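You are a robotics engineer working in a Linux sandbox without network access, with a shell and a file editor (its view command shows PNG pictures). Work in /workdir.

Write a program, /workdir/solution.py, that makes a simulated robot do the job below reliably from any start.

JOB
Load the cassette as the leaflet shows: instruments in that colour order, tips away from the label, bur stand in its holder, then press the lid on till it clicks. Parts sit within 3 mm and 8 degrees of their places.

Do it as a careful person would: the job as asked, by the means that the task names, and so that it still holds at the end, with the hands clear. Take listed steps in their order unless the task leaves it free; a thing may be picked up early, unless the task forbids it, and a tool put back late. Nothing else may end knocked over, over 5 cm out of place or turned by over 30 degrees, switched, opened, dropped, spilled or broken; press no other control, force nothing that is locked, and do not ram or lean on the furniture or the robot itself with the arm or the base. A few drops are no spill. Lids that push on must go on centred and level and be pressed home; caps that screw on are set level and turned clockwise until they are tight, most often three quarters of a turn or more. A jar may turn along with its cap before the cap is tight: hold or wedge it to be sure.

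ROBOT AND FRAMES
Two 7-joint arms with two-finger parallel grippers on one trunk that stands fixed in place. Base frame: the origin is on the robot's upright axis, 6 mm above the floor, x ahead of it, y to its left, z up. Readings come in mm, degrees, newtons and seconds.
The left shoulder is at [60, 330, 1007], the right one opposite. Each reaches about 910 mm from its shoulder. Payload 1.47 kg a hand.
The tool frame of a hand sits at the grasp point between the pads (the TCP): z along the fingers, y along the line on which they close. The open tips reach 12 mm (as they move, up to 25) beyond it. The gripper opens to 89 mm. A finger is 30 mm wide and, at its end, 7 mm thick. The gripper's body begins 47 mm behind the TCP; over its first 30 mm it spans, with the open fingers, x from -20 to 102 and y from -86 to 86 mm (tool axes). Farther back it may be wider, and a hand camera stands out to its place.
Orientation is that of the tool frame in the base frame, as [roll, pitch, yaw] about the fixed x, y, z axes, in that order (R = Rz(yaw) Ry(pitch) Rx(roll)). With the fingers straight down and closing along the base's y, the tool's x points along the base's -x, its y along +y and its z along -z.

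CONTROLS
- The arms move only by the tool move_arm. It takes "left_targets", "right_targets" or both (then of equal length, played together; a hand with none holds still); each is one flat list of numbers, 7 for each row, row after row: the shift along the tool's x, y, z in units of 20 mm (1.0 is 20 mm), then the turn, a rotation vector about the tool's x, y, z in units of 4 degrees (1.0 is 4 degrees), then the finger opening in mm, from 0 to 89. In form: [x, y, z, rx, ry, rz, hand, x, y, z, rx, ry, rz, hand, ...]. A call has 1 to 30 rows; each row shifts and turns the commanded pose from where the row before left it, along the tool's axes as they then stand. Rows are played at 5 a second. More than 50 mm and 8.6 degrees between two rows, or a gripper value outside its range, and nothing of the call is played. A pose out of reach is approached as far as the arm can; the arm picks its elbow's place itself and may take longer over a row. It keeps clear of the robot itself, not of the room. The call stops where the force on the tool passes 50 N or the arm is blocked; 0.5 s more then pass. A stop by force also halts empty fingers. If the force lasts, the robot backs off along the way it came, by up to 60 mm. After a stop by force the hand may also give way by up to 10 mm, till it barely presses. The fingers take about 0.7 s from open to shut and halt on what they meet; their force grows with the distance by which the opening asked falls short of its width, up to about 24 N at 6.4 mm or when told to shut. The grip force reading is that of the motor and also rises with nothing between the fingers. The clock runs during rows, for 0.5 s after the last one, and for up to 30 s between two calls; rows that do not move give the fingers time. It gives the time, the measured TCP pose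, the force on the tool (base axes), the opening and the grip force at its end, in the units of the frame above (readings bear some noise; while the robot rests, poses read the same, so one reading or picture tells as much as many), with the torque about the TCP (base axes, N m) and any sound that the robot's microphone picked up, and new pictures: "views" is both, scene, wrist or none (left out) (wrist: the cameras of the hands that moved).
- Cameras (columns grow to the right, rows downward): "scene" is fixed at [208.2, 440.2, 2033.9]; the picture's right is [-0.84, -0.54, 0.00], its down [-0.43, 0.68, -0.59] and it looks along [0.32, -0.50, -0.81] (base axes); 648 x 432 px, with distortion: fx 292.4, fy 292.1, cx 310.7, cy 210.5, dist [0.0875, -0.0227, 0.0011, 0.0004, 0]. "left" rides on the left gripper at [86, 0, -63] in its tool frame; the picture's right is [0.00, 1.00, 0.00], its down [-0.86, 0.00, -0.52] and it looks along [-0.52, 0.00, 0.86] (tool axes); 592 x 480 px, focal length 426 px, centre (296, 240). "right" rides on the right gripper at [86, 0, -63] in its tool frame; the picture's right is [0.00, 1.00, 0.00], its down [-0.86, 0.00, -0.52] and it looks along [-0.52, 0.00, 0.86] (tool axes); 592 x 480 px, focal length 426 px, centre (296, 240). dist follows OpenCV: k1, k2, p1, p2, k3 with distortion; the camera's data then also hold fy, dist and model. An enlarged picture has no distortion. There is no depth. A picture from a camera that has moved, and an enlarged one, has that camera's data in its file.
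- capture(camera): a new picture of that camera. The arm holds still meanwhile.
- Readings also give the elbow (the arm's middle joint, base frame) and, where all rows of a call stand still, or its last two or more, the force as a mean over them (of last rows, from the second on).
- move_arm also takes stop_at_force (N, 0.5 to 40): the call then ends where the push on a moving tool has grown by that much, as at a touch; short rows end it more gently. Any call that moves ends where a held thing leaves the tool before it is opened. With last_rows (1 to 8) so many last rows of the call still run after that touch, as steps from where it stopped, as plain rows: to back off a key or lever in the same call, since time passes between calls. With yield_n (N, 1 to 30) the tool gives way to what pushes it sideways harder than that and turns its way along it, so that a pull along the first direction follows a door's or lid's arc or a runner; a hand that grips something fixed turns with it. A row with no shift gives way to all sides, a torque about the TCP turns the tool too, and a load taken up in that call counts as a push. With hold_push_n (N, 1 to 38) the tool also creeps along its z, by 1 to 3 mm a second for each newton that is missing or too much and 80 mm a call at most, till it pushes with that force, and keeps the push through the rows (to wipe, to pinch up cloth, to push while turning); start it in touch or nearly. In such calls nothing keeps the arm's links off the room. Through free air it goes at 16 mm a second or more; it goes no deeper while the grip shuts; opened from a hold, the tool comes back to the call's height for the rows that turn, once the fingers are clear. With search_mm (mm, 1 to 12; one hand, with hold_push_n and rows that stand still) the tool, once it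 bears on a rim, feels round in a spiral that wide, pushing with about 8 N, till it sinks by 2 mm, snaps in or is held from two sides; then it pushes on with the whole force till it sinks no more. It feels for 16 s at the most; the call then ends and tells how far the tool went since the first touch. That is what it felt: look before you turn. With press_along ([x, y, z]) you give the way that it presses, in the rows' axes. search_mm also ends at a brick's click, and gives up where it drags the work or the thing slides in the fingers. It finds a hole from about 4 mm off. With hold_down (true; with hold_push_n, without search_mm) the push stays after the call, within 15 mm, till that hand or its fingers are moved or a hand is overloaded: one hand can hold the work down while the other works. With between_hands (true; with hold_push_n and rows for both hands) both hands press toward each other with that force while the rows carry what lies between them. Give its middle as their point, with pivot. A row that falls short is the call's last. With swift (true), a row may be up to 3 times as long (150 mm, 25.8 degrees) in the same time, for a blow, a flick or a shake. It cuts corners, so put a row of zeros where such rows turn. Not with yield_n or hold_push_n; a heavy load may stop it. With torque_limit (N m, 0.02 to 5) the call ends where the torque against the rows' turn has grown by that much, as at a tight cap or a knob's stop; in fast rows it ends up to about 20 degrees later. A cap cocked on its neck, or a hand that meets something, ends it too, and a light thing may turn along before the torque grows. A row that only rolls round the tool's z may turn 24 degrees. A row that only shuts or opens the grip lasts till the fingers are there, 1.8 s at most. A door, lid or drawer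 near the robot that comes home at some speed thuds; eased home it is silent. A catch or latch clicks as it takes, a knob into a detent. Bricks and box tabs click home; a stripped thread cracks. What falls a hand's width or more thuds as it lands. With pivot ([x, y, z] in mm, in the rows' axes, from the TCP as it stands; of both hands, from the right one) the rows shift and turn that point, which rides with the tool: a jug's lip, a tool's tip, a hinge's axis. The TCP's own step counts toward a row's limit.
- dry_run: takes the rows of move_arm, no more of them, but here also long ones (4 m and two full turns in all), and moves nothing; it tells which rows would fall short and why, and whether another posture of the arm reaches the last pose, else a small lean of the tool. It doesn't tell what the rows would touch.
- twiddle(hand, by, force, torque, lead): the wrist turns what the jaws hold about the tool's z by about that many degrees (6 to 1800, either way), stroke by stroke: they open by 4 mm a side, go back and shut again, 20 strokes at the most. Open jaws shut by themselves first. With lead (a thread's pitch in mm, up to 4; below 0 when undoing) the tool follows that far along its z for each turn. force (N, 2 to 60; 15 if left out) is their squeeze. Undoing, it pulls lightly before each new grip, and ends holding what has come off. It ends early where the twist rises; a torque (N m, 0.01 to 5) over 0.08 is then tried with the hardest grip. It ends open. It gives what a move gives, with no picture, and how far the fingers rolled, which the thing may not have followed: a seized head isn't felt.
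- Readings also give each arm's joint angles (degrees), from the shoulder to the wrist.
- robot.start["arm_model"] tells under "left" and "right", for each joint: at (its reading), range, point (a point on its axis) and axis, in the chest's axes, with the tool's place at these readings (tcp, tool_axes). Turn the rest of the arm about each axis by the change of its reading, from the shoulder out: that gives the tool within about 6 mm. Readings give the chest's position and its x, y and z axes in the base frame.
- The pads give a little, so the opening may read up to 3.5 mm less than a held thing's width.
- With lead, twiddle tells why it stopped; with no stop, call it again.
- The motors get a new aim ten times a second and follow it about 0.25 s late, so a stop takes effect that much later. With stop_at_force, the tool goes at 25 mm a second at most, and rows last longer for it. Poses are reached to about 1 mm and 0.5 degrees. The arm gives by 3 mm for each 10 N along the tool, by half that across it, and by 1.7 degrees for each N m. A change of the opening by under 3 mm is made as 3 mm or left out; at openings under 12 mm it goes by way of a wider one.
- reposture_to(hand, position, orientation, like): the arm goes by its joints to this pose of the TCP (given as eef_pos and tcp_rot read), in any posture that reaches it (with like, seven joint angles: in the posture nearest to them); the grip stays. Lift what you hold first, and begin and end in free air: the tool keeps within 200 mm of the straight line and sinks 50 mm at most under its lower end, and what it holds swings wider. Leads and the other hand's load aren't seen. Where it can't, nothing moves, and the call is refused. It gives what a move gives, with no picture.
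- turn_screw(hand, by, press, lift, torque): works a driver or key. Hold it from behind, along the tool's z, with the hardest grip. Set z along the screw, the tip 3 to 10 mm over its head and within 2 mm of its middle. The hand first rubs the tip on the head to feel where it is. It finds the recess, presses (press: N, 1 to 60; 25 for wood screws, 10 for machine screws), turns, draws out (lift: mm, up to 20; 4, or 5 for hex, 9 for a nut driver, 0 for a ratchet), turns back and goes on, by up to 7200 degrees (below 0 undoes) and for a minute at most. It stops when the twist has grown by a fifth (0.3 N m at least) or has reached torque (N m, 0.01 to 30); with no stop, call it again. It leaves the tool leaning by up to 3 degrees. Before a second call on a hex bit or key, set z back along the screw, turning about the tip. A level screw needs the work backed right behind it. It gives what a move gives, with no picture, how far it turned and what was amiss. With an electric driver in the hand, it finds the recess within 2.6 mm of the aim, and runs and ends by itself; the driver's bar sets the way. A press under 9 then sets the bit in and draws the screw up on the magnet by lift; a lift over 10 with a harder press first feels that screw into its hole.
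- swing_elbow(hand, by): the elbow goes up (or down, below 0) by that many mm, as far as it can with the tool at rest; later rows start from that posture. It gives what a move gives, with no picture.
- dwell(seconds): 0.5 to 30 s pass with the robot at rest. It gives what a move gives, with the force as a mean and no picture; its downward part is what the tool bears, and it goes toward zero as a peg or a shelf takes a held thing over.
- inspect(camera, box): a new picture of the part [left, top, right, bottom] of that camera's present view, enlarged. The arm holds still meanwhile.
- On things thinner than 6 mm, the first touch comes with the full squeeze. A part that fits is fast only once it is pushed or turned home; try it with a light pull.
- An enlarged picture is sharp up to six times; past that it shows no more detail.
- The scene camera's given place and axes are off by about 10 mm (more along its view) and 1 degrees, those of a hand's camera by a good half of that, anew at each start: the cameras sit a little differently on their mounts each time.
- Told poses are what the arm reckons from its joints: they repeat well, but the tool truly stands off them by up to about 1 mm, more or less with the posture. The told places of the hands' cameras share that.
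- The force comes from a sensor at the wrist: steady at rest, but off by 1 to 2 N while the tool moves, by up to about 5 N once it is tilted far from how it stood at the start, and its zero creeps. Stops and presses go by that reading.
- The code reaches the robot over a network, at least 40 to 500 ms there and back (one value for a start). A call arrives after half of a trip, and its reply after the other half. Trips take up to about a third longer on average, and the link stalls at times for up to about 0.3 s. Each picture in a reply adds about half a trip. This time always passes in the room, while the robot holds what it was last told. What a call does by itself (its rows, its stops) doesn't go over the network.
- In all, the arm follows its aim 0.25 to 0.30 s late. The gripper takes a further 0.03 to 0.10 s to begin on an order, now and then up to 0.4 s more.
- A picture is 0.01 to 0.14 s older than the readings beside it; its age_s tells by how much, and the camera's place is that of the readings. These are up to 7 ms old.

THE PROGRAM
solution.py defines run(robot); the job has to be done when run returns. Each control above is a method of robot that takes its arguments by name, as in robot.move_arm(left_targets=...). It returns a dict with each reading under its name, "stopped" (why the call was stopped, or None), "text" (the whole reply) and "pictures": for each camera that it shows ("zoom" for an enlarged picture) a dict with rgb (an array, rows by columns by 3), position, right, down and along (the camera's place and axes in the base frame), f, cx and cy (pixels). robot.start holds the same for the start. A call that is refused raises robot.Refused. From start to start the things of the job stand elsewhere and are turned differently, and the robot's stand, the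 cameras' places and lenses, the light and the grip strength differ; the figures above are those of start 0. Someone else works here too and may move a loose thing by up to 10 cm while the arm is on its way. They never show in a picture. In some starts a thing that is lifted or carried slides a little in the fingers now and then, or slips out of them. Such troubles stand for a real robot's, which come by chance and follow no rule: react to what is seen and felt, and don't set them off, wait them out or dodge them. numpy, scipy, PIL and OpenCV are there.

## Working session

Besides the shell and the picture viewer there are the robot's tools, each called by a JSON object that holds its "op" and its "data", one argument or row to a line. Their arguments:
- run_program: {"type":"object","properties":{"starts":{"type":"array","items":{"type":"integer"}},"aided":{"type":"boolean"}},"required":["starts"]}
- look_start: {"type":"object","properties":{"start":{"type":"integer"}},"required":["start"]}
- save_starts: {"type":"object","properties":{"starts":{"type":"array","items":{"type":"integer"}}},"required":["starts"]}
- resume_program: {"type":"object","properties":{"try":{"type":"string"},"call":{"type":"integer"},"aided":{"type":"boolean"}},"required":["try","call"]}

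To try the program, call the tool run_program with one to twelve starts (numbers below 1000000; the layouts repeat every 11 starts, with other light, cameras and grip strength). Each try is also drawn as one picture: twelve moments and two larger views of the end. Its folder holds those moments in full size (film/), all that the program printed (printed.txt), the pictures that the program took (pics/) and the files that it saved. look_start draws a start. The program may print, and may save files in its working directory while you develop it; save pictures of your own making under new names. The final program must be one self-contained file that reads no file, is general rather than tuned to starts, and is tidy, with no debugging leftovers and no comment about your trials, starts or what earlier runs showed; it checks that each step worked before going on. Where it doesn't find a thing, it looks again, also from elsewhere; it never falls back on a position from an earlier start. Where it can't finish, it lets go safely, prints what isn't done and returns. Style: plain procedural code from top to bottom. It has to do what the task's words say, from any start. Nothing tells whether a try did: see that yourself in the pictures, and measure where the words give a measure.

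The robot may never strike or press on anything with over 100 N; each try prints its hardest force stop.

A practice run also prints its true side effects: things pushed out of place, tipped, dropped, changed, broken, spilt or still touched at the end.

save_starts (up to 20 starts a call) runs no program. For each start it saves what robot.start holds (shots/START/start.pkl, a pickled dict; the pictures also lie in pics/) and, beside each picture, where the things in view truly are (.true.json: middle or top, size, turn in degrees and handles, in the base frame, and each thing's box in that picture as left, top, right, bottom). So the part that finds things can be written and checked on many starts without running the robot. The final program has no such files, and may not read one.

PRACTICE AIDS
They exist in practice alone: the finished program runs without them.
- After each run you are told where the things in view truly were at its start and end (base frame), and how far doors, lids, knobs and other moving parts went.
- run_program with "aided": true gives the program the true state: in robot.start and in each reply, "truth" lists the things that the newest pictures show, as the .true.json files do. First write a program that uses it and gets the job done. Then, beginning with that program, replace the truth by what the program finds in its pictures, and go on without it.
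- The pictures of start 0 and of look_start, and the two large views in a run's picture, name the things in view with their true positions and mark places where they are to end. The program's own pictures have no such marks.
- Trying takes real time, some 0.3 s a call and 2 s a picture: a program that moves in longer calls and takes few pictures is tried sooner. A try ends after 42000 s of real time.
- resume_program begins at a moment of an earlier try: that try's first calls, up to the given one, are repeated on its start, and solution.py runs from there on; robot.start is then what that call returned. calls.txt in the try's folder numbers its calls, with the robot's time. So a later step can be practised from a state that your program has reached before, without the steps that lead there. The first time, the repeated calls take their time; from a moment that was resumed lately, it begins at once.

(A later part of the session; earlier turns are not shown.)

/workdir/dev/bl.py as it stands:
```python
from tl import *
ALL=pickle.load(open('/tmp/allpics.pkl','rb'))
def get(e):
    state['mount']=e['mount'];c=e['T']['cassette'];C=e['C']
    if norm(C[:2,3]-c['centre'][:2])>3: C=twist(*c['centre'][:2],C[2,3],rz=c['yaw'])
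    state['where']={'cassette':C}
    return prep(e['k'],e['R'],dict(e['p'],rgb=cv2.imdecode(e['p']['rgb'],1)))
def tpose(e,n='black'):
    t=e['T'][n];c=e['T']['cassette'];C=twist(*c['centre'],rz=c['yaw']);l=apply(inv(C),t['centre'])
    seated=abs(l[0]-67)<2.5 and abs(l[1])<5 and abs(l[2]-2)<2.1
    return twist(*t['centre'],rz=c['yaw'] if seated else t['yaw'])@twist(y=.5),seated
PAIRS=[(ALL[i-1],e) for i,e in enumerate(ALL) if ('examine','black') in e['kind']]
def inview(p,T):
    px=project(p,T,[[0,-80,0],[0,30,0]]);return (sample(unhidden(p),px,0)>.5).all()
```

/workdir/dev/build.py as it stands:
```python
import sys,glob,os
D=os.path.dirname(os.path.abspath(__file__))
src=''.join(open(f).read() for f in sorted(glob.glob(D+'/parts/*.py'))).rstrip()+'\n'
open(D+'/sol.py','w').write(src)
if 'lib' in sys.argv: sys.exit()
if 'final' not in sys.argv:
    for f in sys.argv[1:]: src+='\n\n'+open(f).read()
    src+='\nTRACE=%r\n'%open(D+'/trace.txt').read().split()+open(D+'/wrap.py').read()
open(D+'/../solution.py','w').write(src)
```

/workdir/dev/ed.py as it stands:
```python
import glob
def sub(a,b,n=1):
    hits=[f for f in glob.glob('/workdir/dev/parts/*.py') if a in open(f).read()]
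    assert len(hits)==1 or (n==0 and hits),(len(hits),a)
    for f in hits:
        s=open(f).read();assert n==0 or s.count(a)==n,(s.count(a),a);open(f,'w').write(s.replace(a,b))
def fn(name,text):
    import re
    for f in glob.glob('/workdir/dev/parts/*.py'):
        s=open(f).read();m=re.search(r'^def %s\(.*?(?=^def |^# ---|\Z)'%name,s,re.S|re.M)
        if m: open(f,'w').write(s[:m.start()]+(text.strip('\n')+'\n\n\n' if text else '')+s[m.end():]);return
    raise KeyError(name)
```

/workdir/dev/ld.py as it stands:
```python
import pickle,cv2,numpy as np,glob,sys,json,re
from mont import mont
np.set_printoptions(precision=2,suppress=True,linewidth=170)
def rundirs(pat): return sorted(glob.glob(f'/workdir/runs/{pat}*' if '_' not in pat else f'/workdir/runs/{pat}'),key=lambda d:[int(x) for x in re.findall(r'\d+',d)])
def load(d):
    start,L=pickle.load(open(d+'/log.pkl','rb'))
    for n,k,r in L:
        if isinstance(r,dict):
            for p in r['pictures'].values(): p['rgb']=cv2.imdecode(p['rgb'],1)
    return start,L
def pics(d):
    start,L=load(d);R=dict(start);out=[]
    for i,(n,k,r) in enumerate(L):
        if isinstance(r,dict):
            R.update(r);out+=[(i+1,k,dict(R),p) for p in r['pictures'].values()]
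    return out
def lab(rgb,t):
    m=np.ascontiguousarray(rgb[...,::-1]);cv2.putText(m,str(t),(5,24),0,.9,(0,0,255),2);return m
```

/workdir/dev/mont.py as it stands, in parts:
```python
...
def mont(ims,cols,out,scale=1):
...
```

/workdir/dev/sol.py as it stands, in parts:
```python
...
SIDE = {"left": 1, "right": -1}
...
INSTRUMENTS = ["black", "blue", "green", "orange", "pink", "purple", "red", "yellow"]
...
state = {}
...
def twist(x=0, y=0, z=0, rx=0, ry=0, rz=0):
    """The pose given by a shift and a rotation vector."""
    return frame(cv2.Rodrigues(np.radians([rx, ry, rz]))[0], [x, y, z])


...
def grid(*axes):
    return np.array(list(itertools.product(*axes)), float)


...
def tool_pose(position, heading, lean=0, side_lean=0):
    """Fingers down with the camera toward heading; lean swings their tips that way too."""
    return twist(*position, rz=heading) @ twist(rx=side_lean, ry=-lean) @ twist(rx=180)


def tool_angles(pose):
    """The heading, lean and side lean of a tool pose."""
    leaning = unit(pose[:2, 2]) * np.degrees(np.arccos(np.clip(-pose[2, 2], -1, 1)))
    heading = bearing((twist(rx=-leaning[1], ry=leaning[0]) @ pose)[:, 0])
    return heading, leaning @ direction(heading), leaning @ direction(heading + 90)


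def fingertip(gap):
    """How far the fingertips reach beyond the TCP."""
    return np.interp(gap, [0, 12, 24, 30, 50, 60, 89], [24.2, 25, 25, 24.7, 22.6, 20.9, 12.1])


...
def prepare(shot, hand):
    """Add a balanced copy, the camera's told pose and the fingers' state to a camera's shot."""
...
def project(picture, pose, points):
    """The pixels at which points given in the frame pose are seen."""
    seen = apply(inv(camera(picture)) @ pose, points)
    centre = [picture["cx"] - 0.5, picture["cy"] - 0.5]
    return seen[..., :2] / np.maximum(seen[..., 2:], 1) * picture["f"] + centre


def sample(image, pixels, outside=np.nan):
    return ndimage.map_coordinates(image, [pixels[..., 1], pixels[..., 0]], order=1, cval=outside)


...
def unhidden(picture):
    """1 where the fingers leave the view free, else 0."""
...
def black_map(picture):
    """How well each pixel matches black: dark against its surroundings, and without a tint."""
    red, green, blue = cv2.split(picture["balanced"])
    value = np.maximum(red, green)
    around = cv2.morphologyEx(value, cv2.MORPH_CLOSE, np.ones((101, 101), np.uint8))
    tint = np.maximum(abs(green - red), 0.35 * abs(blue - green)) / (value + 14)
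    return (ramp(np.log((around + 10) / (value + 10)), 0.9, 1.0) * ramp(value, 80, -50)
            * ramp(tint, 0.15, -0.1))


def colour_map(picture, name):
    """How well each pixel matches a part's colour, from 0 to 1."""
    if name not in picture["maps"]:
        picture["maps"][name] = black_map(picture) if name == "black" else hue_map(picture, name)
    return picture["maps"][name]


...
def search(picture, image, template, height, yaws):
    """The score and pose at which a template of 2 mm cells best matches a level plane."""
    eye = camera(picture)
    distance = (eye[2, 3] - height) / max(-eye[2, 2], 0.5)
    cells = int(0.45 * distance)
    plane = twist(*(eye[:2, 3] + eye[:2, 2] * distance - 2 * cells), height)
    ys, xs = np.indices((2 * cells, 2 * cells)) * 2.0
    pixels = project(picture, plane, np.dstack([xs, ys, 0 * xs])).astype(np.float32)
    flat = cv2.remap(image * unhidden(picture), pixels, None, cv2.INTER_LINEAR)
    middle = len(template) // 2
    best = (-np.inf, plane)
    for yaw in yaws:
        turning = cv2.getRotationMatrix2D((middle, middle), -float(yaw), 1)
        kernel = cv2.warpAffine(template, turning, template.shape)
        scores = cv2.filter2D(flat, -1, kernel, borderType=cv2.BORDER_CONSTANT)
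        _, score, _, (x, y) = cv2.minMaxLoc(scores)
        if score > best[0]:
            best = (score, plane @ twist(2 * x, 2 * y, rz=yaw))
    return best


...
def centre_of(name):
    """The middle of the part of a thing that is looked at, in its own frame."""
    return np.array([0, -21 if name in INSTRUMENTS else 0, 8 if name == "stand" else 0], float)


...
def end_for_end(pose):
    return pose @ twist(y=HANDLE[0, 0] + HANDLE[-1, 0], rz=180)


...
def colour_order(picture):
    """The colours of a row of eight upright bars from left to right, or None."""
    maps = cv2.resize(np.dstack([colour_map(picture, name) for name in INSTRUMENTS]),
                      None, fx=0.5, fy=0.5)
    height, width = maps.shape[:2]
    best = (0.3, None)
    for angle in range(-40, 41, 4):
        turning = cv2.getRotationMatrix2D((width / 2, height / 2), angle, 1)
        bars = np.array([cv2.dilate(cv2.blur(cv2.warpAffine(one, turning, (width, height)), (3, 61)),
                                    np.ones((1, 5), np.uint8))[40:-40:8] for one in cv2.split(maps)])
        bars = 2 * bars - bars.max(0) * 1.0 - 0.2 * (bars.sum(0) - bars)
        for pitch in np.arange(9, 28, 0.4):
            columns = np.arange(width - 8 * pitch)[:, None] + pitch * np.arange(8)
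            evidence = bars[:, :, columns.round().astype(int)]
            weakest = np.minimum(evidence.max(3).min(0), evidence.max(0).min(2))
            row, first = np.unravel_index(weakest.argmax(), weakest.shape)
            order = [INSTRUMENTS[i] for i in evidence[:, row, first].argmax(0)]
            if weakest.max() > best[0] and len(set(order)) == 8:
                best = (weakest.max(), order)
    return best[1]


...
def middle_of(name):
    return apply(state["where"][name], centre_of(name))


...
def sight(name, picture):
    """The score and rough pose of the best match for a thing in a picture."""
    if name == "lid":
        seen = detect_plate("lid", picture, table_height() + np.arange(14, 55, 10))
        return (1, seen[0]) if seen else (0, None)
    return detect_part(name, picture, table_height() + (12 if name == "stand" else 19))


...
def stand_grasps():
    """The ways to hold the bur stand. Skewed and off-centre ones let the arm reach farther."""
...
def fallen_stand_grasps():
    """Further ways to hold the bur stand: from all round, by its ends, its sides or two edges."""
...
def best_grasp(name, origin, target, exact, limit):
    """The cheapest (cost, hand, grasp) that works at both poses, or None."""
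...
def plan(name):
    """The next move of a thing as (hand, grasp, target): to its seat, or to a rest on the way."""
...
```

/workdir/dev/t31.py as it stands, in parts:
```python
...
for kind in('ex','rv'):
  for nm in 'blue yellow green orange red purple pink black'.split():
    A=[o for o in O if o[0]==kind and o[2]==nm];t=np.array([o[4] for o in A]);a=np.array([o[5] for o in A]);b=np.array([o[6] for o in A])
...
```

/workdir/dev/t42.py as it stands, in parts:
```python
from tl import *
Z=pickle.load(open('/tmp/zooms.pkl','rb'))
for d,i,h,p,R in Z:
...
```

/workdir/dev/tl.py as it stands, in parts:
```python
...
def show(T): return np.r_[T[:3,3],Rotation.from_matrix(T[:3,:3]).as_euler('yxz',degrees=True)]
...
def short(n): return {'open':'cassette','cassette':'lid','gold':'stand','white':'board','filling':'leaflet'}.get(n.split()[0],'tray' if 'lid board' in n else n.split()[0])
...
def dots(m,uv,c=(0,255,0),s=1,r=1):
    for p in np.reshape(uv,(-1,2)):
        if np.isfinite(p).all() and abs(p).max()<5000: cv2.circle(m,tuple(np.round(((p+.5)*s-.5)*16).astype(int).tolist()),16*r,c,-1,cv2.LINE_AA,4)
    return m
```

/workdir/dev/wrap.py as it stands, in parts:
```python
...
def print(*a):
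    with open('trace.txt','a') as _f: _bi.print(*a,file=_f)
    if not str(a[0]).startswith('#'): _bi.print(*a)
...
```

```bash
cd /workdir/dev && cat > t43.py <<'E'
"colour statistics over many lighting variants (start pictures)"
from tl import *
import os
def shot(s):
    st=pickle.load(open(f'/workdir/shots/{s}/start.pkl','rb'))
    T={short(t['name']):t for t in json.load(open(f'/workdir/shots/{s}/pics/000_right.true.json'))['things']}
    state['reading']=st;c=T['cassette'];state['where']={'cassette':twist(*c['centre'][:2],c['foot_top_z'][0]+5,rz=c['yaw'])}
    return {h:prepare(st['pictures'][h],h) for h in SIDE},T
S=sorted(map(int,os.listdir('/workdir/shots')))
if __name__=='__main__':
  out={}
  for s in S:
    P,T=shot(s);p=P['right'];row=[]
    for n in INSTRUMENTS+['stand']:
        sc,pose=sight(n,p);t=T[n]
        vis='box' in t and t['box'][0]>2 and t['box'][2]<590 and t['box'][1]>2
        ok=pose is not None and min(norm(q[:2,3]-t['centre'][:2]) for q in(pose,end_for_end(pose)))<22
        row.append(('%.2f'%sc if ok else 'X%.1f'%sc) if vis or ok else '  - ')
        if n=='black':
            b=''
            if ok:
                px=project(p,pose,grid([-3,0,3],range(-70,30,5),[3]));b=np.array([np.nanmedian(sample(c,px)) for c in cv2.split(p['balanced'])]).round()
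    ws=[]
    for h in SIDE:
        px=P[h]['rgb'].reshape(-1,3);ws.append(np.median(px[px.sum(1,dtype=int)>np.percentile(px.sum(1,dtype=int),90)-1],0).astype(int))
    print(s,*row,b,*ws,flush=True)
E
time python3 t43.py
```

```text
0 0.62 0.94 0.95 0.83 0.65 0.96 0.94 0.81 0.75 [43. 46. 49.] [224 232 228] [232 241 246]
1   -    -    -    -    -    -    -    -    -   [214 211 216] [162 160 162]
2 0.63 0.95 0.95 0.85 0.70 0.93 0.96 0.78 0.74 [40. 38. 37.] [175 184 182] [227 222 218]
3 0.69 0.91 0.88 0.90 0.80 0.88 0.89 0.85 0.41 [45. 46. 51.] [201 200 204] [235 244 249]
4 0.65 0.94 0.95 0.89 0.69 0.91 0.87 0.84 0.69 [63. 63. 68.] [158 162 169] [255 254 254]
5 0.64 0.94 0.94 0.83 0.76 0.93 0.88 0.84 0.70 [62. 64. 67.] [178 188 193] [224 227 225]
6 0.52 0.84 0.83 0.77 0.61 0.80 0.82 0.77 X0.2 [38. 37. 41.] [194 199 209] [233 228 228]
7 0.73 0.93 0.97 0.86 0.78 0.90 0.85 0.85 0.76 [54. 54. 56.] [186 195 202] [224 223 218]
8 0.71 0.91 0.94 0.91 0.80 0.91 0.87 0.86 0.75 [32. 33. 37.] [165 167 168] [209 215 212]
9   -    -    -    -    -  X0.0   -    -    -   [222 226 225] [208 213 215]
10 0.73 0.92 0.95 0.87 0.78 0.91 0.85 0.84 0.73 [60. 60. 61.] [240 240 239] [243 238 228]
11 0.78 0.92 0.93 0.90 0.84 0.95 0.88 0.93 0.69 [45. 48. 52.] [195 200 207] [208 226 234]
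12   -    -    -    -    -    -    -    -    -   [211 212 221] [216 210 209]
13 0.57 0.92 0.92 0.87 0.69 0.93 0.98 0.87 0.89 [48. 46. 47.] [200 202 198] [235 234 227]
14 0.69 0.92 0.93 0.87 0.80 0.91 0.86 0.86 0.67 [64. 64. 63.] [211 213 203] [254 253 244]
15 X0.3 0.87 0.84 0.79 0.58 0.84 0.86 0.78 0.61  [205 204 203] [215 222 223]
16 X0.5 0.92 0.96 0.86 0.79 0.97 0.96 0.89 0.73  [181 190 198] [229 224 224]
17 0.59 0.92 0.89 0.83 0.68 0.93 0.89 0.77 0.70 [56. 53. 53.] [202 209 214] [254 218 193]
18 0.68 0.95 0.95 0.87 0.72 0.93 0.95 0.88 X0.2 [46. 46. 48.] [234 235 231] [240 240 240]
19 0.68 0.92 0.93 0.87 0.70 0.92 0.90 0.83 0.73 [44. 44. 46.] [202 204 206] [220 225 223]
20 0.57 0.88 0.90 0.87 0.83 0.89 0.91 0.89 0.58 [48. 47. 48.] [254 255 255] [255 255 255]
22 0.55 0.84 0.91 0.92 0.87 0.83 0.91 0.94 0.78 [38. 43. 49.] [221 235 243] [239 253 255]
40   -    -    -    -    -    -    -    -    -   [193 209 226] [214 233 247]
43 0.59 0.84 0.90 0.78 0.69 0.86 0.81 0.75 0.66 [45. 44. 46.] [254 254 254] [205 208 210]
44 0.57 0.90 0.95 0.84 0.71 0.93 0.90 0.86 0.74 [48. 52. 57.] [207 214 222] [201 208 212]
45   -    -    -    -    -    -    -    -    -   [195 200 205] [173 184 187]
46 0.83 0.96 0.97 0.85 0.70 0.96 0.93 0.84 0.73 [52. 53. 57.] [207 205 205] [228 234 244]
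47 0.65 0.93 0.89 0.87 0.69 0.89 0.93 0.82 0.74 [39. 41. 48.] [195 199 210] [219 218 223]
48 0.64 0.91 0.92 0.84 0.68 0.89 0.89 0.83 0.68 [38. 39. 40.] [174 193 198] [214 210 204]
49   -    -    -    -    -  X0.0   -    -    -   [227 224 227] [235 233 232]
50 0.76 0.96 0.97 0.86 0.75 0.93 0.92 0.82 0.79 [48. 50. 54.] [206 212 215] [243 247 248]
51 0.68 0.94 0.94 0.86 0.66 0.85 0.91 0.78 0.72 [49. 52. 58.] [193 202 215] [228 237 247]
52 0.74 0.92 0.93 0.84 0.74 0.92 0.87 0.83 0.71 [51. 54. 59.] [167 167 171] [228 229 234]
53   -  X0.0   -  0.37 0.19   -    -    -    -   [188 191 197] [233 234 233]
54 0.61 0.94 0.95 0.87 0.70 0.86 0.92 0.82 0.62 [45. 49. 55.] [221 236 251] [237 248 254]
55 0.63 0.93 0.95 0.83 0.72 0.95 0.90 0.84 0.67 [57. 57. 58.] [182 198 205] [237 245 242]
56 0.74 0.87 0.93 0.81 0.68 0.92 0.88 0.85 0.69 [49. 47. 47.] [193 187 179] [214 212 206]
57 0.59 0.94 0.94 0.80 0.67 0.92 0.94 0.84 0.75 [45. 45. 47.] [172 178 180] [232 216 205]
58 0.64 0.92 0.95 0.86 0.77 0.92 0.89 0.84 0.73 [58. 58. 61.] [164 172 178] [239 236 243]
59 0.74 0.91 0.95 0.87 0.77 0.92 0.87 0.85 X0.7 [56. 57. 58.] [205 203 198] [237 251 253]
60 0.50 0.96 0.93 0.88 0.75 0.96 0.91 0.88 0.66 [64. 62. 63.] [199 198 204] [239 240 237]
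61 0.73 0.97 0.96 0.86 0.66 0.93 0.95 0.84 0.82 [49. 49. 53.] [204 205 215] [228 226 234]
62 0.75 0.90 0.95 0.84 0.76 0.91 0.86 0.84 0.74 [54. 55. 57.] [202 195 194] [219 227 229]
63 0.69 0.92 0.90 0.88 0.76 0.89 0.90 0.82 0.34 [42. 42. 45.] [194 198 201] [243 239 233]
64   -  X0.0 X0.0 0.16 0.06 X0.0 X0.0   -    -   [205 213 217] [227 225 223]
65 0.64 0.96 0.95 0.86 0.75 0.92 0.88 0.82 0.63 [51. 48. 50.] [230 237 242] [252 228 217]
66 0.66 0.94 0.96 0.86 0.73 0.93 0.96 0.85 0.78 [48. 50. 56.] [200 206 215] [252 254 255]
67 0.70 0.94 0.93 0.87 0.77 0.96 0.90 0.90 0.60 [56. 55. 58.] [215 214 212] [240 237 238]
68 X0.7 0.94 0.97 0.88 0.77 0.91 0.93 0.87 0.80  [170 181 185] [254 254 253]
69 0.76 0.95 0.94 0.87 0.76 0.93 0.93 0.86 0.66 [57. 57. 61.] [208 219 225] [247 252 253]
70 0.51 0.82 0.91 0.84 0.71 0.83 0.84 0.84 0.72 [35. 39. 44.] [170 176 183] [178 190 198]
71 0.62 0.93 0.94 0.83 0.76 0.94 0.92 0.87 0.73 [58. 60. 70.] [202 207 216] [230 245 255]
72 0.68 0.93 0.97 0.87 0.78 0.92 0.90 0.84 0.75 [59. 58. 60.] [232 227 224] [241 242 243]
73 0.70 0.87 0.94 0.85 0.78 0.90 0.83 0.85 0.75 [56. 56. 56.] [190 193 193] [227 230 226]
74 0.71 0.90 0.93 0.87 0.84 0.93 0.85 0.87 0.68 [65. 67. 72.] [213 216 211] [227 244 252]
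75 0.80 0.76 0.92 0.85 0.78 0.92 0.87 0.87 0.69 [57. 58. 60.] [205 206 205] [249 253 252]
76 0.59 0.94 0.97 0.86 0.78 0.92 0.90 0.84 0.65 [59. 57. 58.] [203 211 214] [247 247 245]
77   -    -    -    -    -    -    -    -    -   [192 196 207] [231 224 222]
78   -    -    -    -    -    -    -    -    -   [209 214 220] [174 165 159]
79 0.50 0.96 0.95 0.87 0.79 0.97 0.95 0.87 0.70 [60. 55. 51.] [184 182 172] [255 254 239]
80 X0.6 X0.0 0.07   -    -  X0.1 X0.0 X0.0 0.54  [230 232 227] [245 248 246]
81 X0.7 0.97 0.95 0.86 0.72 0.91 0.92 0.82 0.66  [254 255 255] [245 250 254]
82 0.64 0.92 0.91 0.85 0.71 0.93 0.92 0.85 0.70 [50. 50. 52.] [188 193 194] [223 217 212]
83 X0.6 0.97 0.96 0.85 0.72 0.91 0.91 0.80 0.69  [253 253 250] [222 225 222]
84 0.70 0.93 0.95 0.87 0.77 0.93 0.90 0.82 0.84 [41. 43. 45.] [202 208 214] [176 187 193]
85   -    -    -    -    -    -    -    -    -   [211 220 224] [235 236 231]
86 0.58 0.90 0.92 0.85 0.67 0.89 0.86 0.86 0.69 [41. 41. 43.] [194 195 197] [215 220 219]
87 0.67 0.82 0.95 0.87 0.85 0.79 0.82 0.86 0.77 [59. 57. 59.] [212 214 217] [223 220 220]
88 0.70 0.95 0.97 0.88 0.67 0.95 0.94 0.85 0.77 [51. 54. 57.] [203 215 225] [249 255 255]
89   -    -    -    -    -    -    -    -    -   [231 228 231] [221 215 215]
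90 0.63 0.96 0.96 0.87 0.62 0.84 0.98 0.88 0.89 [47. 44. 44.] [210 209 209] [229 233 228]
91 X0.5 X0.0 0.05 0.36   -  X0.2 X0.0 0.09 0.92  [217 229 236] [232 230 227]
92 0.59 0.95 0.95 0.86 0.71 0.91 0.90 0.82 0.71 [41. 40. 40.] [207 206 201] [209 203 201]
93 X0.4 0.62 0.85 0.79 0.76 0.81 0.75 0.81 0.70  [192 199 209] [255 255 255]
94 0.75 0.94 0.95 0.82 0.68 0.93 0.90 0.80 0.68 [52. 52. 54.] [211 213 214] [233 236 236]
95 0.71 0.96 0.96 0.87 0.72 0.93 0.94 0.81 0.79 [46. 45. 46.] [188 191 190] [245 236 228]
96 0.80 0.94 0.96 0.90 0.81 0.95 0.88 0.87 0.76 [52. 52. 52.] [200 204 202] [251 254 254]
97 X0.6 0.89 0.92 0.83 0.75 0.90 0.88 0.82 X0.7  [211 207 202] [223 215 214]
98 0.73 0.87 0.94 0.92 0.84 0.92 0.84 0.88 0.76 [37. 38. 40.] [217 226 226] [200 210 212]
99   -    -    -    -    -    -    -    -    -   [211 208 203] [209 209 199]
real	7m6.429s
user	7m5.487s
sys	0m1.627s
```

```bash
cd /workdir/dev && cat > t44.py <<'E'
from t43 import *
ims=[];n=sys.argv[1]
for s in map(int,sys.argv[2:]):
    P,T=shot(s);p=P['right'];sc,pose=sight(n,p);t=T[n];TP=twist(*t['centre'],rz=t['yaw'])
    m=lab(p['rgb'],s);b=cv2.cvtColor((colour_map(p,n)*255).astype('u1'),cv2.COLOR_GRAY2BGR)
    if pose is not None: dots(m,project(p,pose,grid([0],[-80,-20,38],[0])),(0,0,255),r=3)
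    dots(m,project(p,TP,grid([0],[0],[0])),(0,255,0),r=3);dots(b,project(p,TP,grid([0],[0],[0])),(0,255,0),r=3)
    ims+=[m,b];print(s,sc,None if pose is None else show(pose),t['centre'],t['yaw'])
mont(ims,4,'/tmp/a.png',.7)
E
python3 t44.py black 15 16 68 81 83 93 97 79
```

```text
15 0.3080795479855243 [ 767.88 -151.09  759.17   -0.     -0.14  111.29] [685.0, -392.0, 760.0] 173.0
16 0.5280076718813635 [ 820.81 -105.61  749.99    0.     -0.    -68.46] [672.0, -309.0, 751.0] -179.0
68 0.6797632562875124 [924.26  15.99 761.12  -0.    -0.12 112.11] [698.0, -255.0, 762.0] -180.0
81 0.7249447723428958 [ 764.55 -138.69  762.29   -0.      0.15  -89.9 ] [685.0, -392.0, 763.0] 173.0
83 0.6474063456618618 [741.3  -41.81 762.28  -0.     0.15 -89.98] [699.0, -239.0, 763.0] 176.0
93 0.3903826626024127 [ 817.57 -470.4   764.83   -0.     -0.09  -90.52] [672.0, -309.0, 766.0] -179.0
97 0.5806954597112787 [742.97 -40.87 759.24   0.     0.13 -91.24] [662.0, -347.0, 760.0] 179.0
79 0.5000529748318887 [ 691.97 -253.09  764.66    0.      0.01  179.86] [698.0, -255.0, 766.0] -180.0
```

View /tmp/a.png

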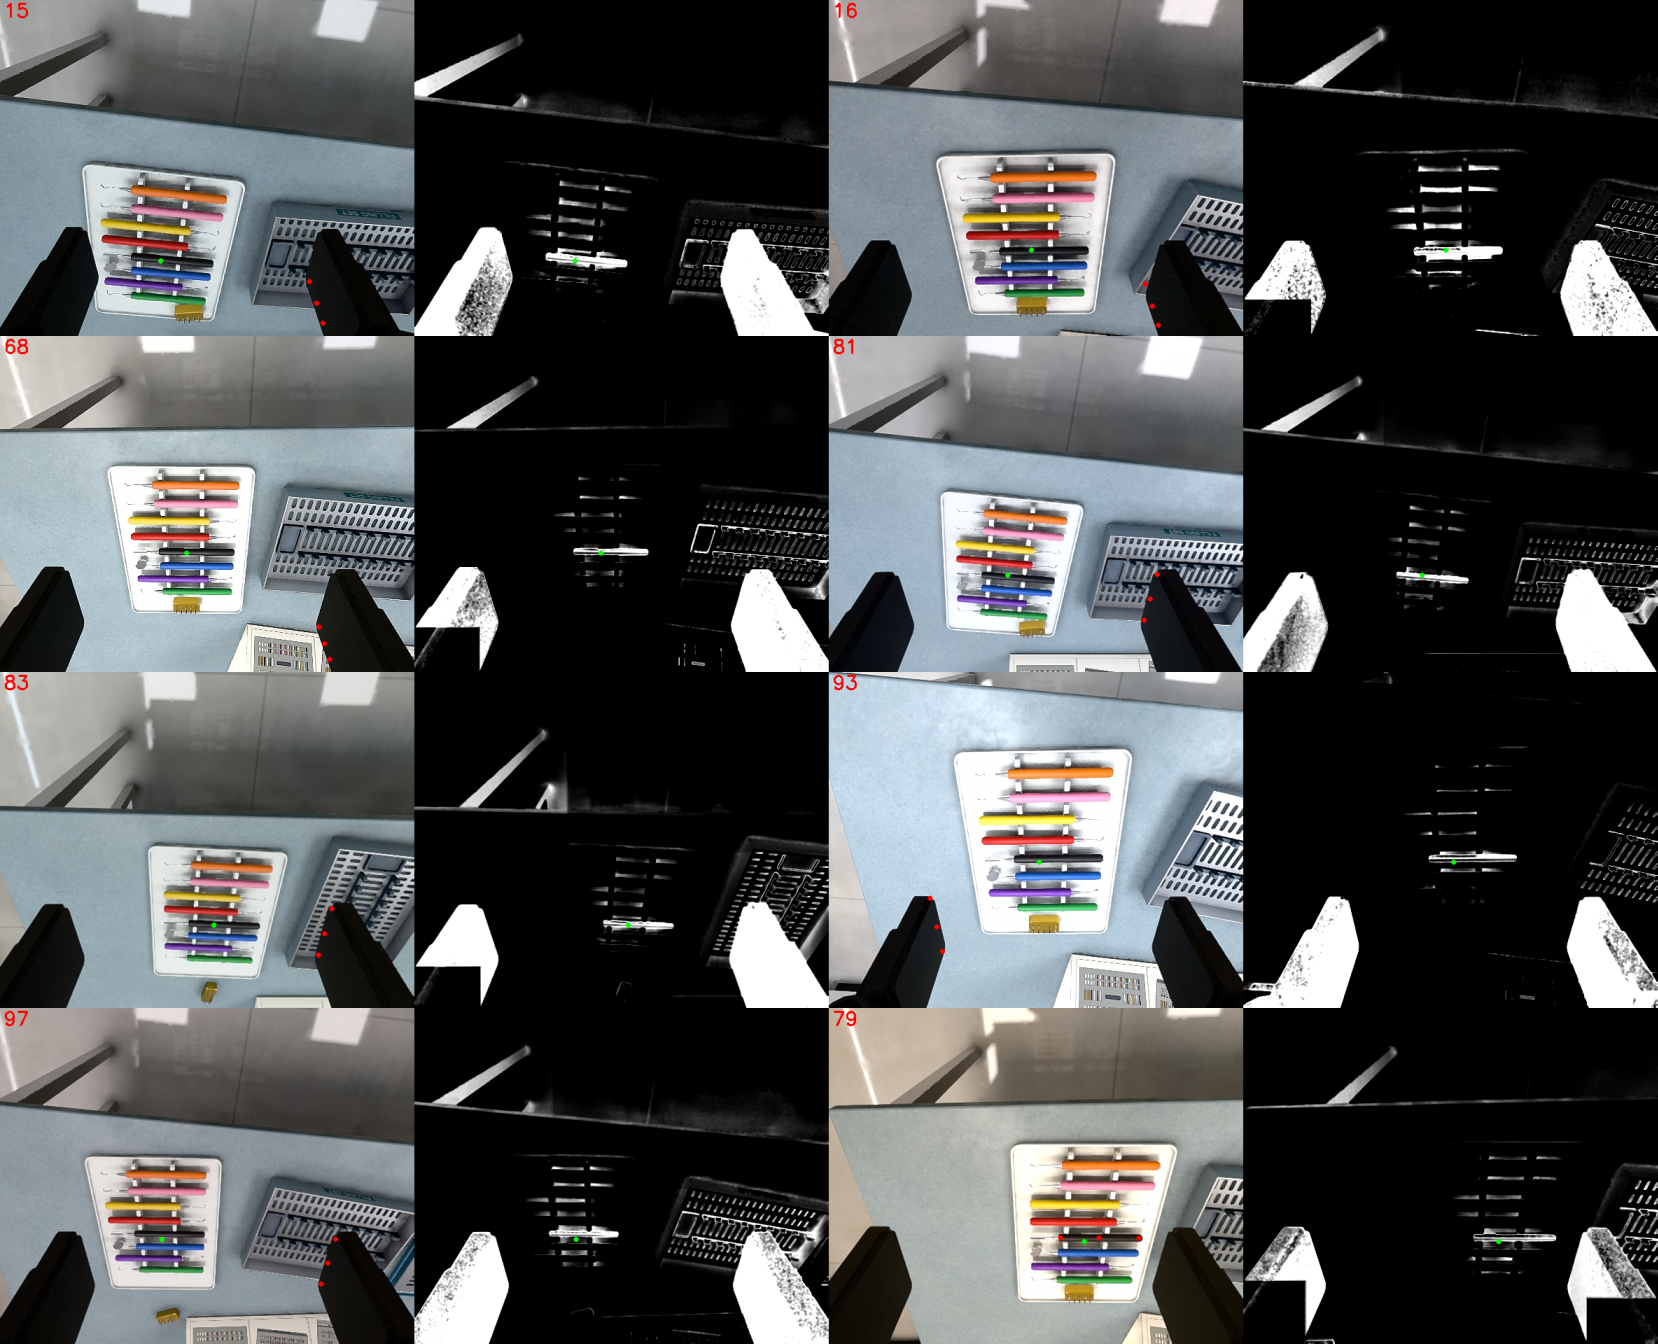

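```bash
cd /workdir/dev && cat > t45.py <<'E'
from t43 import *
A=[]
for s in S:
    P,T=shot(s);p=P['right'];t=T['black']
    px=p['balanced'][::2,::2].reshape(-1,3);d=px[np.ptp(px,axis=1)<25];d=d[d.sum(1)<=np.percentile(d.sum(1),3)].mean(0)
    b=np.full(3,np.nan)
    if 'box' in t:
        l,tp,r,bt=t['box'];sub=p['balanced'][max(tp-8,0):bt+8,l:r].reshape(-1,3)[unhidden(p)[max(tp-8,0):bt+8,l:r].ravel()>0]
        sub=sub[np.ptp(sub,axis=1)<25]
        if len(sub)>1500 and l>2 and r<590: b=sub[np.argsort(sub.sum(1))[:400]].mean(0)
    A.append(np.r_[s,d,b])
A=np.array(A)
for r in A[np.argsort(A[:,2]-A[:,1])][list(range(8))+list(range(-12,0))]: print(r.round())
ok=np.isfinite(A[:,4]);B=A[ok]
for i in(1,2):
    x=B[:,i+1]-B[:,i];y=B[:,i+4]-B[:,i+3];print(np.corrcoef(x,y)[0,1],np.polyfit(x,y,1),y.mean(),y.std(),(y-x).mean(),(y-x).std(),y.min(),y.max(),(y-x).min(),(y-x).max())
E
python3 t45.py
```

```text
[79. 13. 10.  3. 28. 20. 13.]
[90. 11.  8.  4. 19. 15. 12.]
[60.  9.  6.  3. 21. 16. 16.]
[17.  7.  5.  3. 28. 24. 22.]
[65.  6.  4.  4. 19. 15. 17.]
[58.  6.  4.  3. 22. 19. 22.]
[14. 12. 10.  4. 25. 22. 19.]
[56.  7.  6.  2. 23. 21. 20.]
[11.  3.  4.  3.  9. 10. 15.]
[84.  3.  4.  3. 10. 12. 14.]
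[ 0.  4.  5.  3. 11. 13. 16.]
[45.  5.  6.  4. nan nan nan]
[47.  2.  4.  6. 13. 15. 21.]
[71.  4.  6. 10. 21. 24. 35.]
[54.  3.  5.  6. 12. 15. 23.]
[74.  3.  5.  6. 18. 21. 27.]
[70.  2.  4.  5. 13. 17. 23.]
[44.  3.  6.  6. 19. 23. 27.]
[22.  2.  7.  7. 10. 15. 21.]
[40.  4.  9.  9. nan nan nan]
0.9327145978789151 [ 1.64 -0.64] -1.2327451705932617 2.440869889945918 -0.8694030101482685 1.2521290498286988 -7.945100784301758 4.487216949462891 -4.764013290405273 1.76676344871521
0.9189898800832584 [1.45 4.54] 1.9366722327012282 2.943458958142408 3.730694189438453 1.4332325329132574 -6.514842987060547 10.54051399230957 0.2617192268371582 6.9229326248168945
```

```bash
cd /workdir/dev && (python3 t13.py | tail -3; python3 t16.py) > /tmp/before.txt 2>&1; cat > /tmp/e.py <<'E'
import sys;sys.path.insert(0,'/workdir/dev')
from ed import *
sub('''    tint = np.maximum(abs(green - red), 0.35 * abs(blue - green)) / (value + 14)
''','''    cast = np.median((green - red)[value <= max(30, np.percentile(value, 1))])  # of all that is dark
    tint = np.maximum(abs(green - red - cast), 0.35 * abs(blue - green)) / (value + 14)
''')
E
python3 /tmp/e.py; cat > t46.py <<'E'
from tl import *
Z=pickle.load(open('/tmp/zooms.pkl','rb'))
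G='blue yellow green orange red purple pink black'.split()
import inspect
src=inspect.getsource(sol.colour_order).replace('return best[1]','return best');exec(src)
print([(d[-2:],round(float(b[0]),2),'' if b[1]==G else b[1]) for d,i,h,p,R in Z for b in [(state.update(reading=R),colour_order(prepare(p,h)))[1]]])
E
python3 t46.py; cat /tmp/before.txt
```

```text
[('t3', 0.69, ''), ('t0', 0.77, ''), ('t2', 0.74, ''), ('t0', 0.79, ''), ('t4', 0.76, ''), ('t5', 0.76, ''), ('t8', 0.77, ''), ('t1', 0.8, ''), ('10', 0.75, ''), ('t2', 0.73, ''), ('t3', 0.69, ''), ('t6', 0.74, ''), ('t7', 0.79, ''), ('t8', 0.77, ''), ('t9', 0.73, ''), ('t1', 0.79, ''), ('17', 0.71, ''), ('t2', 0.72, ''), ('22', 0.78, ''), ('26', 0.73, ''), ('t7', 0.79, ''), ('22', 0.79, ''), ('t7', 0.77, ''), ('30', 0.81, ''), ('31', 0.77, ''), ('32', 0.78, ''), ('33', 0.76, ''), ('34', 0.8, ''), ('35', 0.72, ''), ('36', 0.65, ''), ('37', 0.78, ''), ('38', 0.82, ''), ('39', 0.74, ''), ('34', 0.8, ''), ('35', 0.73, ''), ('38', 0.78, ''), ('40', 0.77, ''), ('40', 0.57, ''), ('40', 0.66, ''), ('40', 0.78, ''), ('40', 0.37, ''), ('41', 0.75, ''), ('42', 0.76, '')]
0 88 med [0.27 0.19 0.28 0.17 0.01 0.93] p95 [0.7  0.95 1.55 0.43 0.62] share [0.69 0.89]
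1 128 med [-0.01  0.15  0.69  0.18  0.04  0.74] p95 [0.93 1.03 2.73 1.33 0.63] share [0.49 0.58]
5 {('177', 215, 0.5), ('177', 215, 0.51), ('177', 215, 0.49)} med [-0.03  0.14  0.58  0.18  0.04  0.75] p95 [0.95 1.03 2.51 1.28 0.63] share [0.55 0.6 ]
(np.False_, False, 'ok') 17 [(0.29, '155', 59), (0.3, '1610', 210), (0.39, '166', 303), (0.43, '166', 273), (0.45, '167', 230)] med 0.63
(np.False_, False, 'rev') 1 [(0.8, '169', 47)] med 0.8
(np.False_, False, 'wrong') 33 [(0.56, '161', 335), (0.37, '130', 391), (0.25, '130', 258), (0.23, '161', 320), (0.21, '1722', 329), (0.21, '166', 315), (0.21, '161', 323)] med 0.11
(np.True_, False, 'ok') 29 [(0.61, '134', 75), (0.62, '155', 114), (0.64, '134', 45), (0.69, '155', 45), (0.72, '1722', 45)] med 0.87
(np.True_, np.True_, 'ok') 39 [(0.38, '161', 292), (0.46, '1722', 348), (0.48, '134', 249), (0.48, '134', 255), (0.5, '134', 243)] med 0.67
(np.True_, np.True_, 'rev') 1 [(0.65, '155', 471)] med 0.65
```

```bash
cd /workdir/dev && (python3 t13.py | tail -3; python3 t16.py)
```

```text
0 88 med [0.27 0.2  0.28 0.17 0.01 0.93] p95 [0.7  0.95 1.52 0.43 0.63] share [0.69 0.89]
1 128 med [-0.01  0.17  0.62  0.13  0.06  0.74] p95 [0.93 1.03 2.82 1.51 0.63] share [0.5  0.58]
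5 {('177', 215, 0.5)} med [-0.03  0.14  0.62  0.13  0.05  0.75] p95 [0.94 1.03 2.51 1.28 0.63] share [0.55 0.6 ]
(np.False_, False, 'ok') 18 [(0.24, '1610', 210), (0.25, '161', 320), (0.29, '155', 59), (0.36, '166', 303), (0.41, '166', 273)] med 0.64
(np.False_, False, 'rev') 1 [(0.82, '169', 47)] med 0.82
(np.False_, False, 'wrong') 32 [(0.56, '161', 335), (0.32, '130', 391), (0.29, '1722', 329), (0.28, '130', 258), (0.24, '112', 79), (0.23, '166', 315), (0.2, '167', 281)] med 0.12
(np.True_, False, 'ok') 29 [(0.61, '134', 75), (0.62, '155', 114), (0.64, '134', 45), (0.69, '155', 45), (0.79, '112', 151)] med 0.87
(np.True_, np.True_, 'ok') 39 [(0.45, '134', 249), (0.45, '134', 255), (0.5, '134', 243), (0.51, '155', 493), (0.51, '161', 292)] med 0.67
(np.True_, np.True_, 'rev') 1 [(0.57, '155', 471)] med 0.57
```

```bash
cd /workdir/dev && cat t35.py; cat > t47.py <<'E'
from tl import *
S=pickle.load(open('/workdir/runs/026_start41/state.pkl','rb'));state.update(S)
state['grasps']={"stand": stand_grasps() + fallen_stand_grasps()};state.update(failed=[],rested=[])
P0=state['where']['stand'].copy();m=middle_of('stand')
def best(P):
    state['where']['stand']=P;b=best_grasp('stand',P,P,False,140)
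    return '  .  ' if b is None else '%s%3d '%(b[1][0],b[0]/2)
for xy in((855,-99),(830,-99),(855,-200),(880,-250),(900,-330)):
    print(xy,*[best(twist(*xy)@twist(rz=a)@twist(*-m[:2])@P0) for a in range(0,360,15)],flush=True)
state['where']['stand']=P0;t=time.time();p=plan('stand');print(p and (p[0],tool_angles(P0@p[1]['pose']),show(p[2])),time.time()-t)
E
python3 t47.py
```

```text
from t25 import *
state.update(pickle.load(open('/workdir/runs/024_start34/state.pkl','rb')))
o=state['where']['stand'];C=state['where']['cassette'];print(np.round(show(inv(C)@o),1),np.round(apply(inv(C),middle_of('stand'))))
for n in('purple','pink','black'): print(n,np.round(show(inv(C)@state['where'][n]),1))
def rep(r): return r and (round(r[0],1),r[1],np.round(show(o@r[2]['pose'])),r[2]['width'])
print(rep(best_grasp('stand',o,o,False,700)))
G=[]
for heading, side, lean, offset, depth in itertools.product((90,270),(-34,34), range(-174, 180, 6),(-8, 0, 8), (-4, 0, 4)):
    pose=twist(*centre_of('stand'),ry=side)@tool_pose([0,0,0],heading,lean)@twist(offset,0,depth-fingertip(27))
    G.append({"pose": pose, "width": 27, "gap": 37, "exact": False,"cost": 10 + abs(offset) / 8 + (4 - depth) ** 2 / 16})
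state['grasps']['stand']+=G
print(rep(best_grasp('stand',o,o,False,700)))
r=plan('stand');print(r and (r[0],np.round(show(r[2]))))
(855, -99)   .   r  5  r  4  r  3  r  3  r  4  r  5    .     .     .     .     .     .   r  5  r  4  r  4  r  4  r  4  r  5    .     .     .     .     .  
(830, -99) r  6  r  3  r  3  r  3    .     .     .   r 19    .     .     .     .   r  6  r  4  r  3  r  3    .     .     .   r 17    .     .     .     .  
(855, -200) r  7  r  6  r  4  r  5  r  5  r  6  r  7    .     .     .     .     .   r  7  r  6  r  3  r  5  r  5  r  6  r  7    .     .     .     .     .  
(880, -250) r  5  r  4  r  3  r  3  r  3  r  5  r  9    .     .     .     .     .   r  5  r  4  r  4  r  4  r  4  r  5  r  8    .     .     .     .     .  
(900, -330) r  6  r  4  r  4  r  4  r  5  r  7    .     .     .     .     .     .   r  6  r  5  r  4  r  4  r  5  r  7    .     .     .     .     .     .  
None 4.081995964050293
```

```bash
cd /workdir/dev && cp -r parts /tmp/parts_bak && cat > /tmp/e.py <<'E'
import sys;sys.path.insert(0,'/workdir/dev')
from ed import *
fn('fallen_stand_grasps','''
def fallen_stand_grasps():
    """Further ways to hold the bur stand: from all round, by its ends, its sides or two edges."""
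    # Heading, skew, roll, width between the pads.
    holds = [*itertools.product((0, 180), (0, -18, 18), [0], [50]),
             *itertools.product((90, 270), [0], [0], [24]),
             *itertools.product((90, 270), [0], (-34, 34), [27])]
    ways = itertools.product(holds, range(-174, 180, 6), (-8, 0, 8), (-4, 0, 4))
    return [{"pose": twist(*centre_of("stand"), skew, roll) @ tool_pose([0, 0, 0], heading, lean)
             @ twist(offset, 0, depth - fingertip(width)),
             "width": width, "gap": width + (14 if skew else 8), "exact": False,
             "cost": 4 + abs(skew) + abs(roll) / 3 + abs(offset) / 8 + (4 - depth) ** 2 / 16}
            for (heading, skew, roll, width), lean, offset, depth in ways
            if skew or roll or not -18 <= lean <= 54]
''')
E
python3 /tmp/e.py; python3 t47.py
```

```text
(855, -99) r 13  r  5  r  4  r  3  r  3  r  4  r  5  r 14    .     .     .   r 18  r 13  r  5  r  4  r  4  r  4  r  4  r  5  r 14    .     .     .   r 18 
(830, -99) r  6  r  3  r  3  r  3  r 12    .     .   r 19    .     .     .   r 14  r  6  r  4  r  3  r  3  r 12    .     .   r 17    .     .     .   r 14 
(855, -200) r  7  r  6  r  4  r  5  r  5  r  6  r  7  r 15    .     .   r 28  r 16  r  7  r  6  r  3  r  5  r  5  r  6  r  7  r 15  r 28    .   r 27  r 15 
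(880, -250) r  5  r  4  r  3  r  3  r  3  r  5  r  9  r 16    .     .     .   r 14  r  5  r  4  r  4  r  4  r  4  r  5  r  8  r 16    .     .     .   r 14 
(900, -330) r  6  r  4  r  4  r  4  r  5  r  7  r 15    .     .     .     .   r 15  r  6  r  5  r  4  r  4  r  5  r  7  r 15    .     .     .     .   r 14 
('right', (np.float64(-17.52073808061222), np.float64(41.59008472794007), np.float64(0.4493712326276829)), array([ 584.5 , -197.18,  749.4 ,   33.48,    0.  ,  -96.93])) 4.694880962371826
```

```bash
cd /workdir/dev && cat > /tmp/e.py <<'E'
import sys;sys.path.insert(0,'/workdir/dev')
from ed import *
fn('fallen_stand_grasps','''
def fallen_stand_grasps():
    """Further ways to hold the bur stand: from all round, by its ends, its sides or two edges."""
    # Heading, skew, roll, width between the pads, opening to spare.
    holds = [(0, 0, 0, 50, 8), (0, 18, 0, 50, 14), (0, -18, 0, 50, 14), (90, 0, 0, 24, 8),
             (90, 0, 34, 27, 8), (90, 0, -34, 27, 8), (90, 0, 90, 24, 18)]
    ways = itertools.product(holds, (0, 180), range(-174, 180, 6), (-8, 0, 8), (-4, 0, 4))
    return [{"pose": twist(*centre_of("stand"), skew, roll) @ tool_pose([0, 0, 0], heading + turn, lean)
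             @ twist(offset, 0, depth - fingertip(width)),
             "width": width, "gap": width + spare, "exact": False,
             "cost": 4 + abs(skew) + abs(roll) / 3 + abs(offset) / 8 + (4 - depth) ** 2 / 16}
            for (heading, skew, roll, width, spare), turn, lean, offset, depth in ways
            if skew or roll or not -18 <= lean <= 54]
''')
E
python3 /tmp/e.py; python3 t47.py; cat res2.py; tail -5 ../runs/026_start41/calls.txt; cat wrap.py; cat trace.txt
```

```text
(855, -99) r 13  r  5  r  4  r  3  r  3  r  4  r  5  r 14  r 19  r 18  r 18  r 18  r 13  r  5  r  4  r  4  r  4  r  4  r  5  r 14  r 18  r 18  r 18  r 18 
(830, -99) r  6  r  3  r  3  r  3  r 12    .   r 21  r 18  r 18  r 18  r 18  r 14  r  6  r  4  r  3  r  3  r 12    .   r 21  r 17  r 18  r 18  r 18  r 14 
(855, -200) r  7  r  6  r  4  r  5  r  5  r  6  r  7  r 15  r 18  r 20  r 20  r 16  r  7  r  6  r  3  r  5  r  5  r  6  r  7  r 15  r 18  r 20  r 20  r 15 
(880, -250) r  5  r  4  r  3  r  3  r  3  r  5  r  9  r 16  r 18  r 18  r 18  r 14  r  5  r  4  r  4  r  4  r  4  r  5  r  8  r 16  r 18  r 18  r 18  r 14 
(900, -330) r  6  r  4  r  4  r  4  r  5  r  7  r 15  r 20  r 19  r 19  r 20  r 15  r  6  r  5  r  4  r  4  r  5  r  7  r 15  r 20  r 19  r 19  r 20  r 14 
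('right', (np.float64(-17.52073808061222), np.float64(41.59008472794007), np.float64(0.4493712326276829)), array([ 584.5 , -197.18,  749.4 ,   33.48,    0.  ,  -96.93])) 5.176156997680664
"resume from the end of a try using its state.pkl: res2.py rundir 'python statements'"
import sys,pickle,subprocess,numpy as np
S=pickle.load(open('/workdir/runs/%s/state.pkl'%sys.argv[1],'rb'))
def lit(v):
    if isinstance(v,np.ndarray): return 'np.array(%r)'%v.tolist()
    if isinstance(v,dict): return '{'+','.join('%r:%s'%(k,lit(x)) for k,x in v.items())+'}'
    return repr(v)
open('exp.py','w').write('''_job=do_job
def do_job():
    state.update(%s)
    call("dwell",seconds=.5)
    state["aim"]={hand: tool(hand) for hand in SIDE}
    %s
    g=globals();g['prepare_job']=lambda:None
    _job()
'''%(lit(S),sys.argv[2] if len(sys.argv)>2 else 'pass'))
subprocess.run([sys.executable,'build.py','exp.py'])
363 738.4 s capture
364 744.6 s move_arm
365 744.7 s capture
366 757.9 s move_arm
367 758.0 s capture


# ======== development wrapper ========
import pickle as _pk, time as _tm, traceback as _tb
_LOG=[]
import builtins as _bi
def print(*a):
    with open('trace.txt','a') as _f: _bi.print(*a,file=_f)
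    if not str(a[0]).startswith('#'): _bi.print(*a)
class _Rec:
    def __init__(s,r): s._r=r; s.start=r.start; s.Refused=r.Refused
    def __getattr__(s,n):
        def f(**k):
            try: rep=getattr(s._r,n)(**k)
            except s._r.Refused as e:
                _LOG.append((n,k,str(e)));print('#%d REFUSED'%len(_LOG),n,str(e)[:200]);raise
            d=dict(rep);d['pictures']={c:dict(p,rgb=cv2.imencode('.png',p['rgb'])[1]) for c,p in (rep.get('pictures') or {}).items()}
            _LOG.append((n,k,d))
            if rep.get('stopped') or rep.get('heard'): print('#%d t=%.0f'%(len(_LOG),rep['t']),n,'STOP',str(rep.get('stopped'))[:60],'HEARD',rep.get('heard'))
            return rep
        return f
def _fmt(v):
    if isinstance(v,np.ndarray):
        if v.shape==(4,4): return '<'+' '.join('%.1f'%x for x in np.r_[v[:3,3],Rotation.from_matrix(v[:3,:3]).as_euler('yxz',degrees=True)])+'>'
        return str(np.round(v,2).tolist()) if v.size<=8 else 'arr'
    if isinstance(v,dict): return 'pic' if 'rgb' in v else '{'+', '.join(f'{k}:{_fmt(x)}' for k,x in v.items())+'}'
    if isinstance(v,(list,tuple)): return '('+', '.join(_fmt(x) for x in v[:9])+')'
    if isinstance(v,(float,np.floating)): return '%.2f'%v
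    return str(v)
_DEPTH=[0]
def _trace(name):
    g=globals()
    if name not in g: return
    f=g[name]
    def w(*a,**k):
        _DEPTH[0]+=1;t=_tm.process_time()
        try: r=f(*a,**k)
        finally: _DEPTH[0]-=1
        print('#%d'%len(_LOG),' '*_DEPTH[0]+name,' '.join(x for x in a if isinstance(x,str)),'->',_fmt(r),_fmt(state['where'][a[0]]) if name=='examine' else '','[%.1fs]'%(_tm.process_time()-t));return r
    g[name]=w
for _n in TRACE: _trace(_n)
_run=run
def run(robot):
    try:
        _run(_Rec(robot))
        if robot.start.get('truth'): _Rec(robot).capture(camera='scene')
    except Exception: print(_tb.format_exc())
    finally:
        print('END t',state['reading']['t'],'calls',len(_LOG),'cpu',round(_tm.process_time()))
        if not getattr(robot,'replaying',False) is True: _pk.dump((robot.start,_LOG),open('log.pkl','wb'));_pk.dump({k:state.get(k) for k in('where','mount','order','board','notches')},open('state.pkl','wb'))
find_cassette fit_mount feel_floor read_leaflet sight examine track_cassette plan pick_up lower deliver transfer misplacement review_cassette press_lid follow_cassette
examine_fallen_stand burs_up
plan_stroke roll_clear
```

```bash
cd /workdir/dev && python3 res2.py 026_start41 'state["stand_upright"]=False' && tail -3 ../runs/026_start41/printed.txt; wc -l ../runs/026_start41/calls.txt
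```

```text
Stopped: the bur stand cannot be gripped where it lies. Not done: loading the bur stand, closing the lid.
END t 757.9 calls 367 cpu 78
367 ../runs/026_start41/calls.txt
```

{"op": "resume_program", "data": {
  "try": "026_start41",
  "call": 367,
  "aided": true
}}

```text
start 41: the program ran to its end; ended at 935 s after 71 calls; force stops 0; side effects: none; picture: runs/030_start41/film.png
truly, at the start (base frame, mm): open instrument cassette middle [687.0, 14.0, 753.0], turned -26.0 degrees; blue mouth mirror middle [701.0, -274.0, 756.0], turned 175.0 degrees; yellow dental probe middle [609.0, -266.0, 756.0], turned -5.0 degrees; green gum probe middle [763.0, -280.0, 756.0], turned 175.0 degrees; orange spoon excavator middle [547.0, -259.0, 756.0], turned 175.0 degrees; red filling plugger middle [639.0, -270.0, 756.0], turned -5.0 degrees; purple ball burnisher middle [732.0, -279.0, 756.0], turned -5.0 degrees; pink hand scaler middle [578.0, -263.0, 756.0], turned 175.0 degrees; black cement spatula middle [670.0, -271.0, 756.0], turned 175.0 degrees; gold bur stand middle [808.0, -312.0, 753.0], turned 176.0 degrees; cassette lid middle [752.0, 301.0, 755.0], turned -11.0 degrees; white instrument board middle [679.0, -272.0, 747.0], turned -95.0 degrees
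truly, at the end (base frame, mm): open instrument cassette middle [687.0, 14.0, 753.0], turned -26.0 degrees; blue mouth mirror middle [591.0, 61.0, 755.0], turned -26.0 degrees; yellow dental probe middle [613.0, 50.0, 756.0], turned 153.0 degrees; green gum probe middle [635.0, 40.0, 755.0], turned -27.0 degrees; orange spoon excavator middle [658.0, 28.0, 755.0], turned -26.0 degrees; red filling plugger middle [678.0, 15.0, 756.0], turned -26.0 degrees; purple ball burnisher middle [701.0, 6.0, 756.0], turned 154.0 degrees; pink hand scaler middle [725.0, -5.0, 756.0], turned -26.0 degrees; black cement spatula middle [747.0, -15.0, 756.0], turned 154.0 degrees; gold bur stand middle [781.0, -31.0, 756.0], turned -27.0 degrees; cassette lid middle [687.0, 14.0, 776.0], turned -26.0 degrees; white instrument board middle [679.0, -272.0, 747.0], turned -95.0 degrees; blue lid board middle [752.0, 301.0, 741.0], turned -101.0 degrees; teal t-shirt middle [890.0, 690.0, 739.0], its own corners (two of the hem, then the upper outer ends) [[621.0, 522.0, 738.0], [640.0, 886.0, 739.0], [1031.0, 958.0, 739.0], [1003.0, 409.0, 739.0]], the middle of its top edge [1114.0, 678.0, 738.0], 100% lying open
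The cassette is loaded and its lid has clicked home.
END t 934.7 calls 71 cpu 29
```

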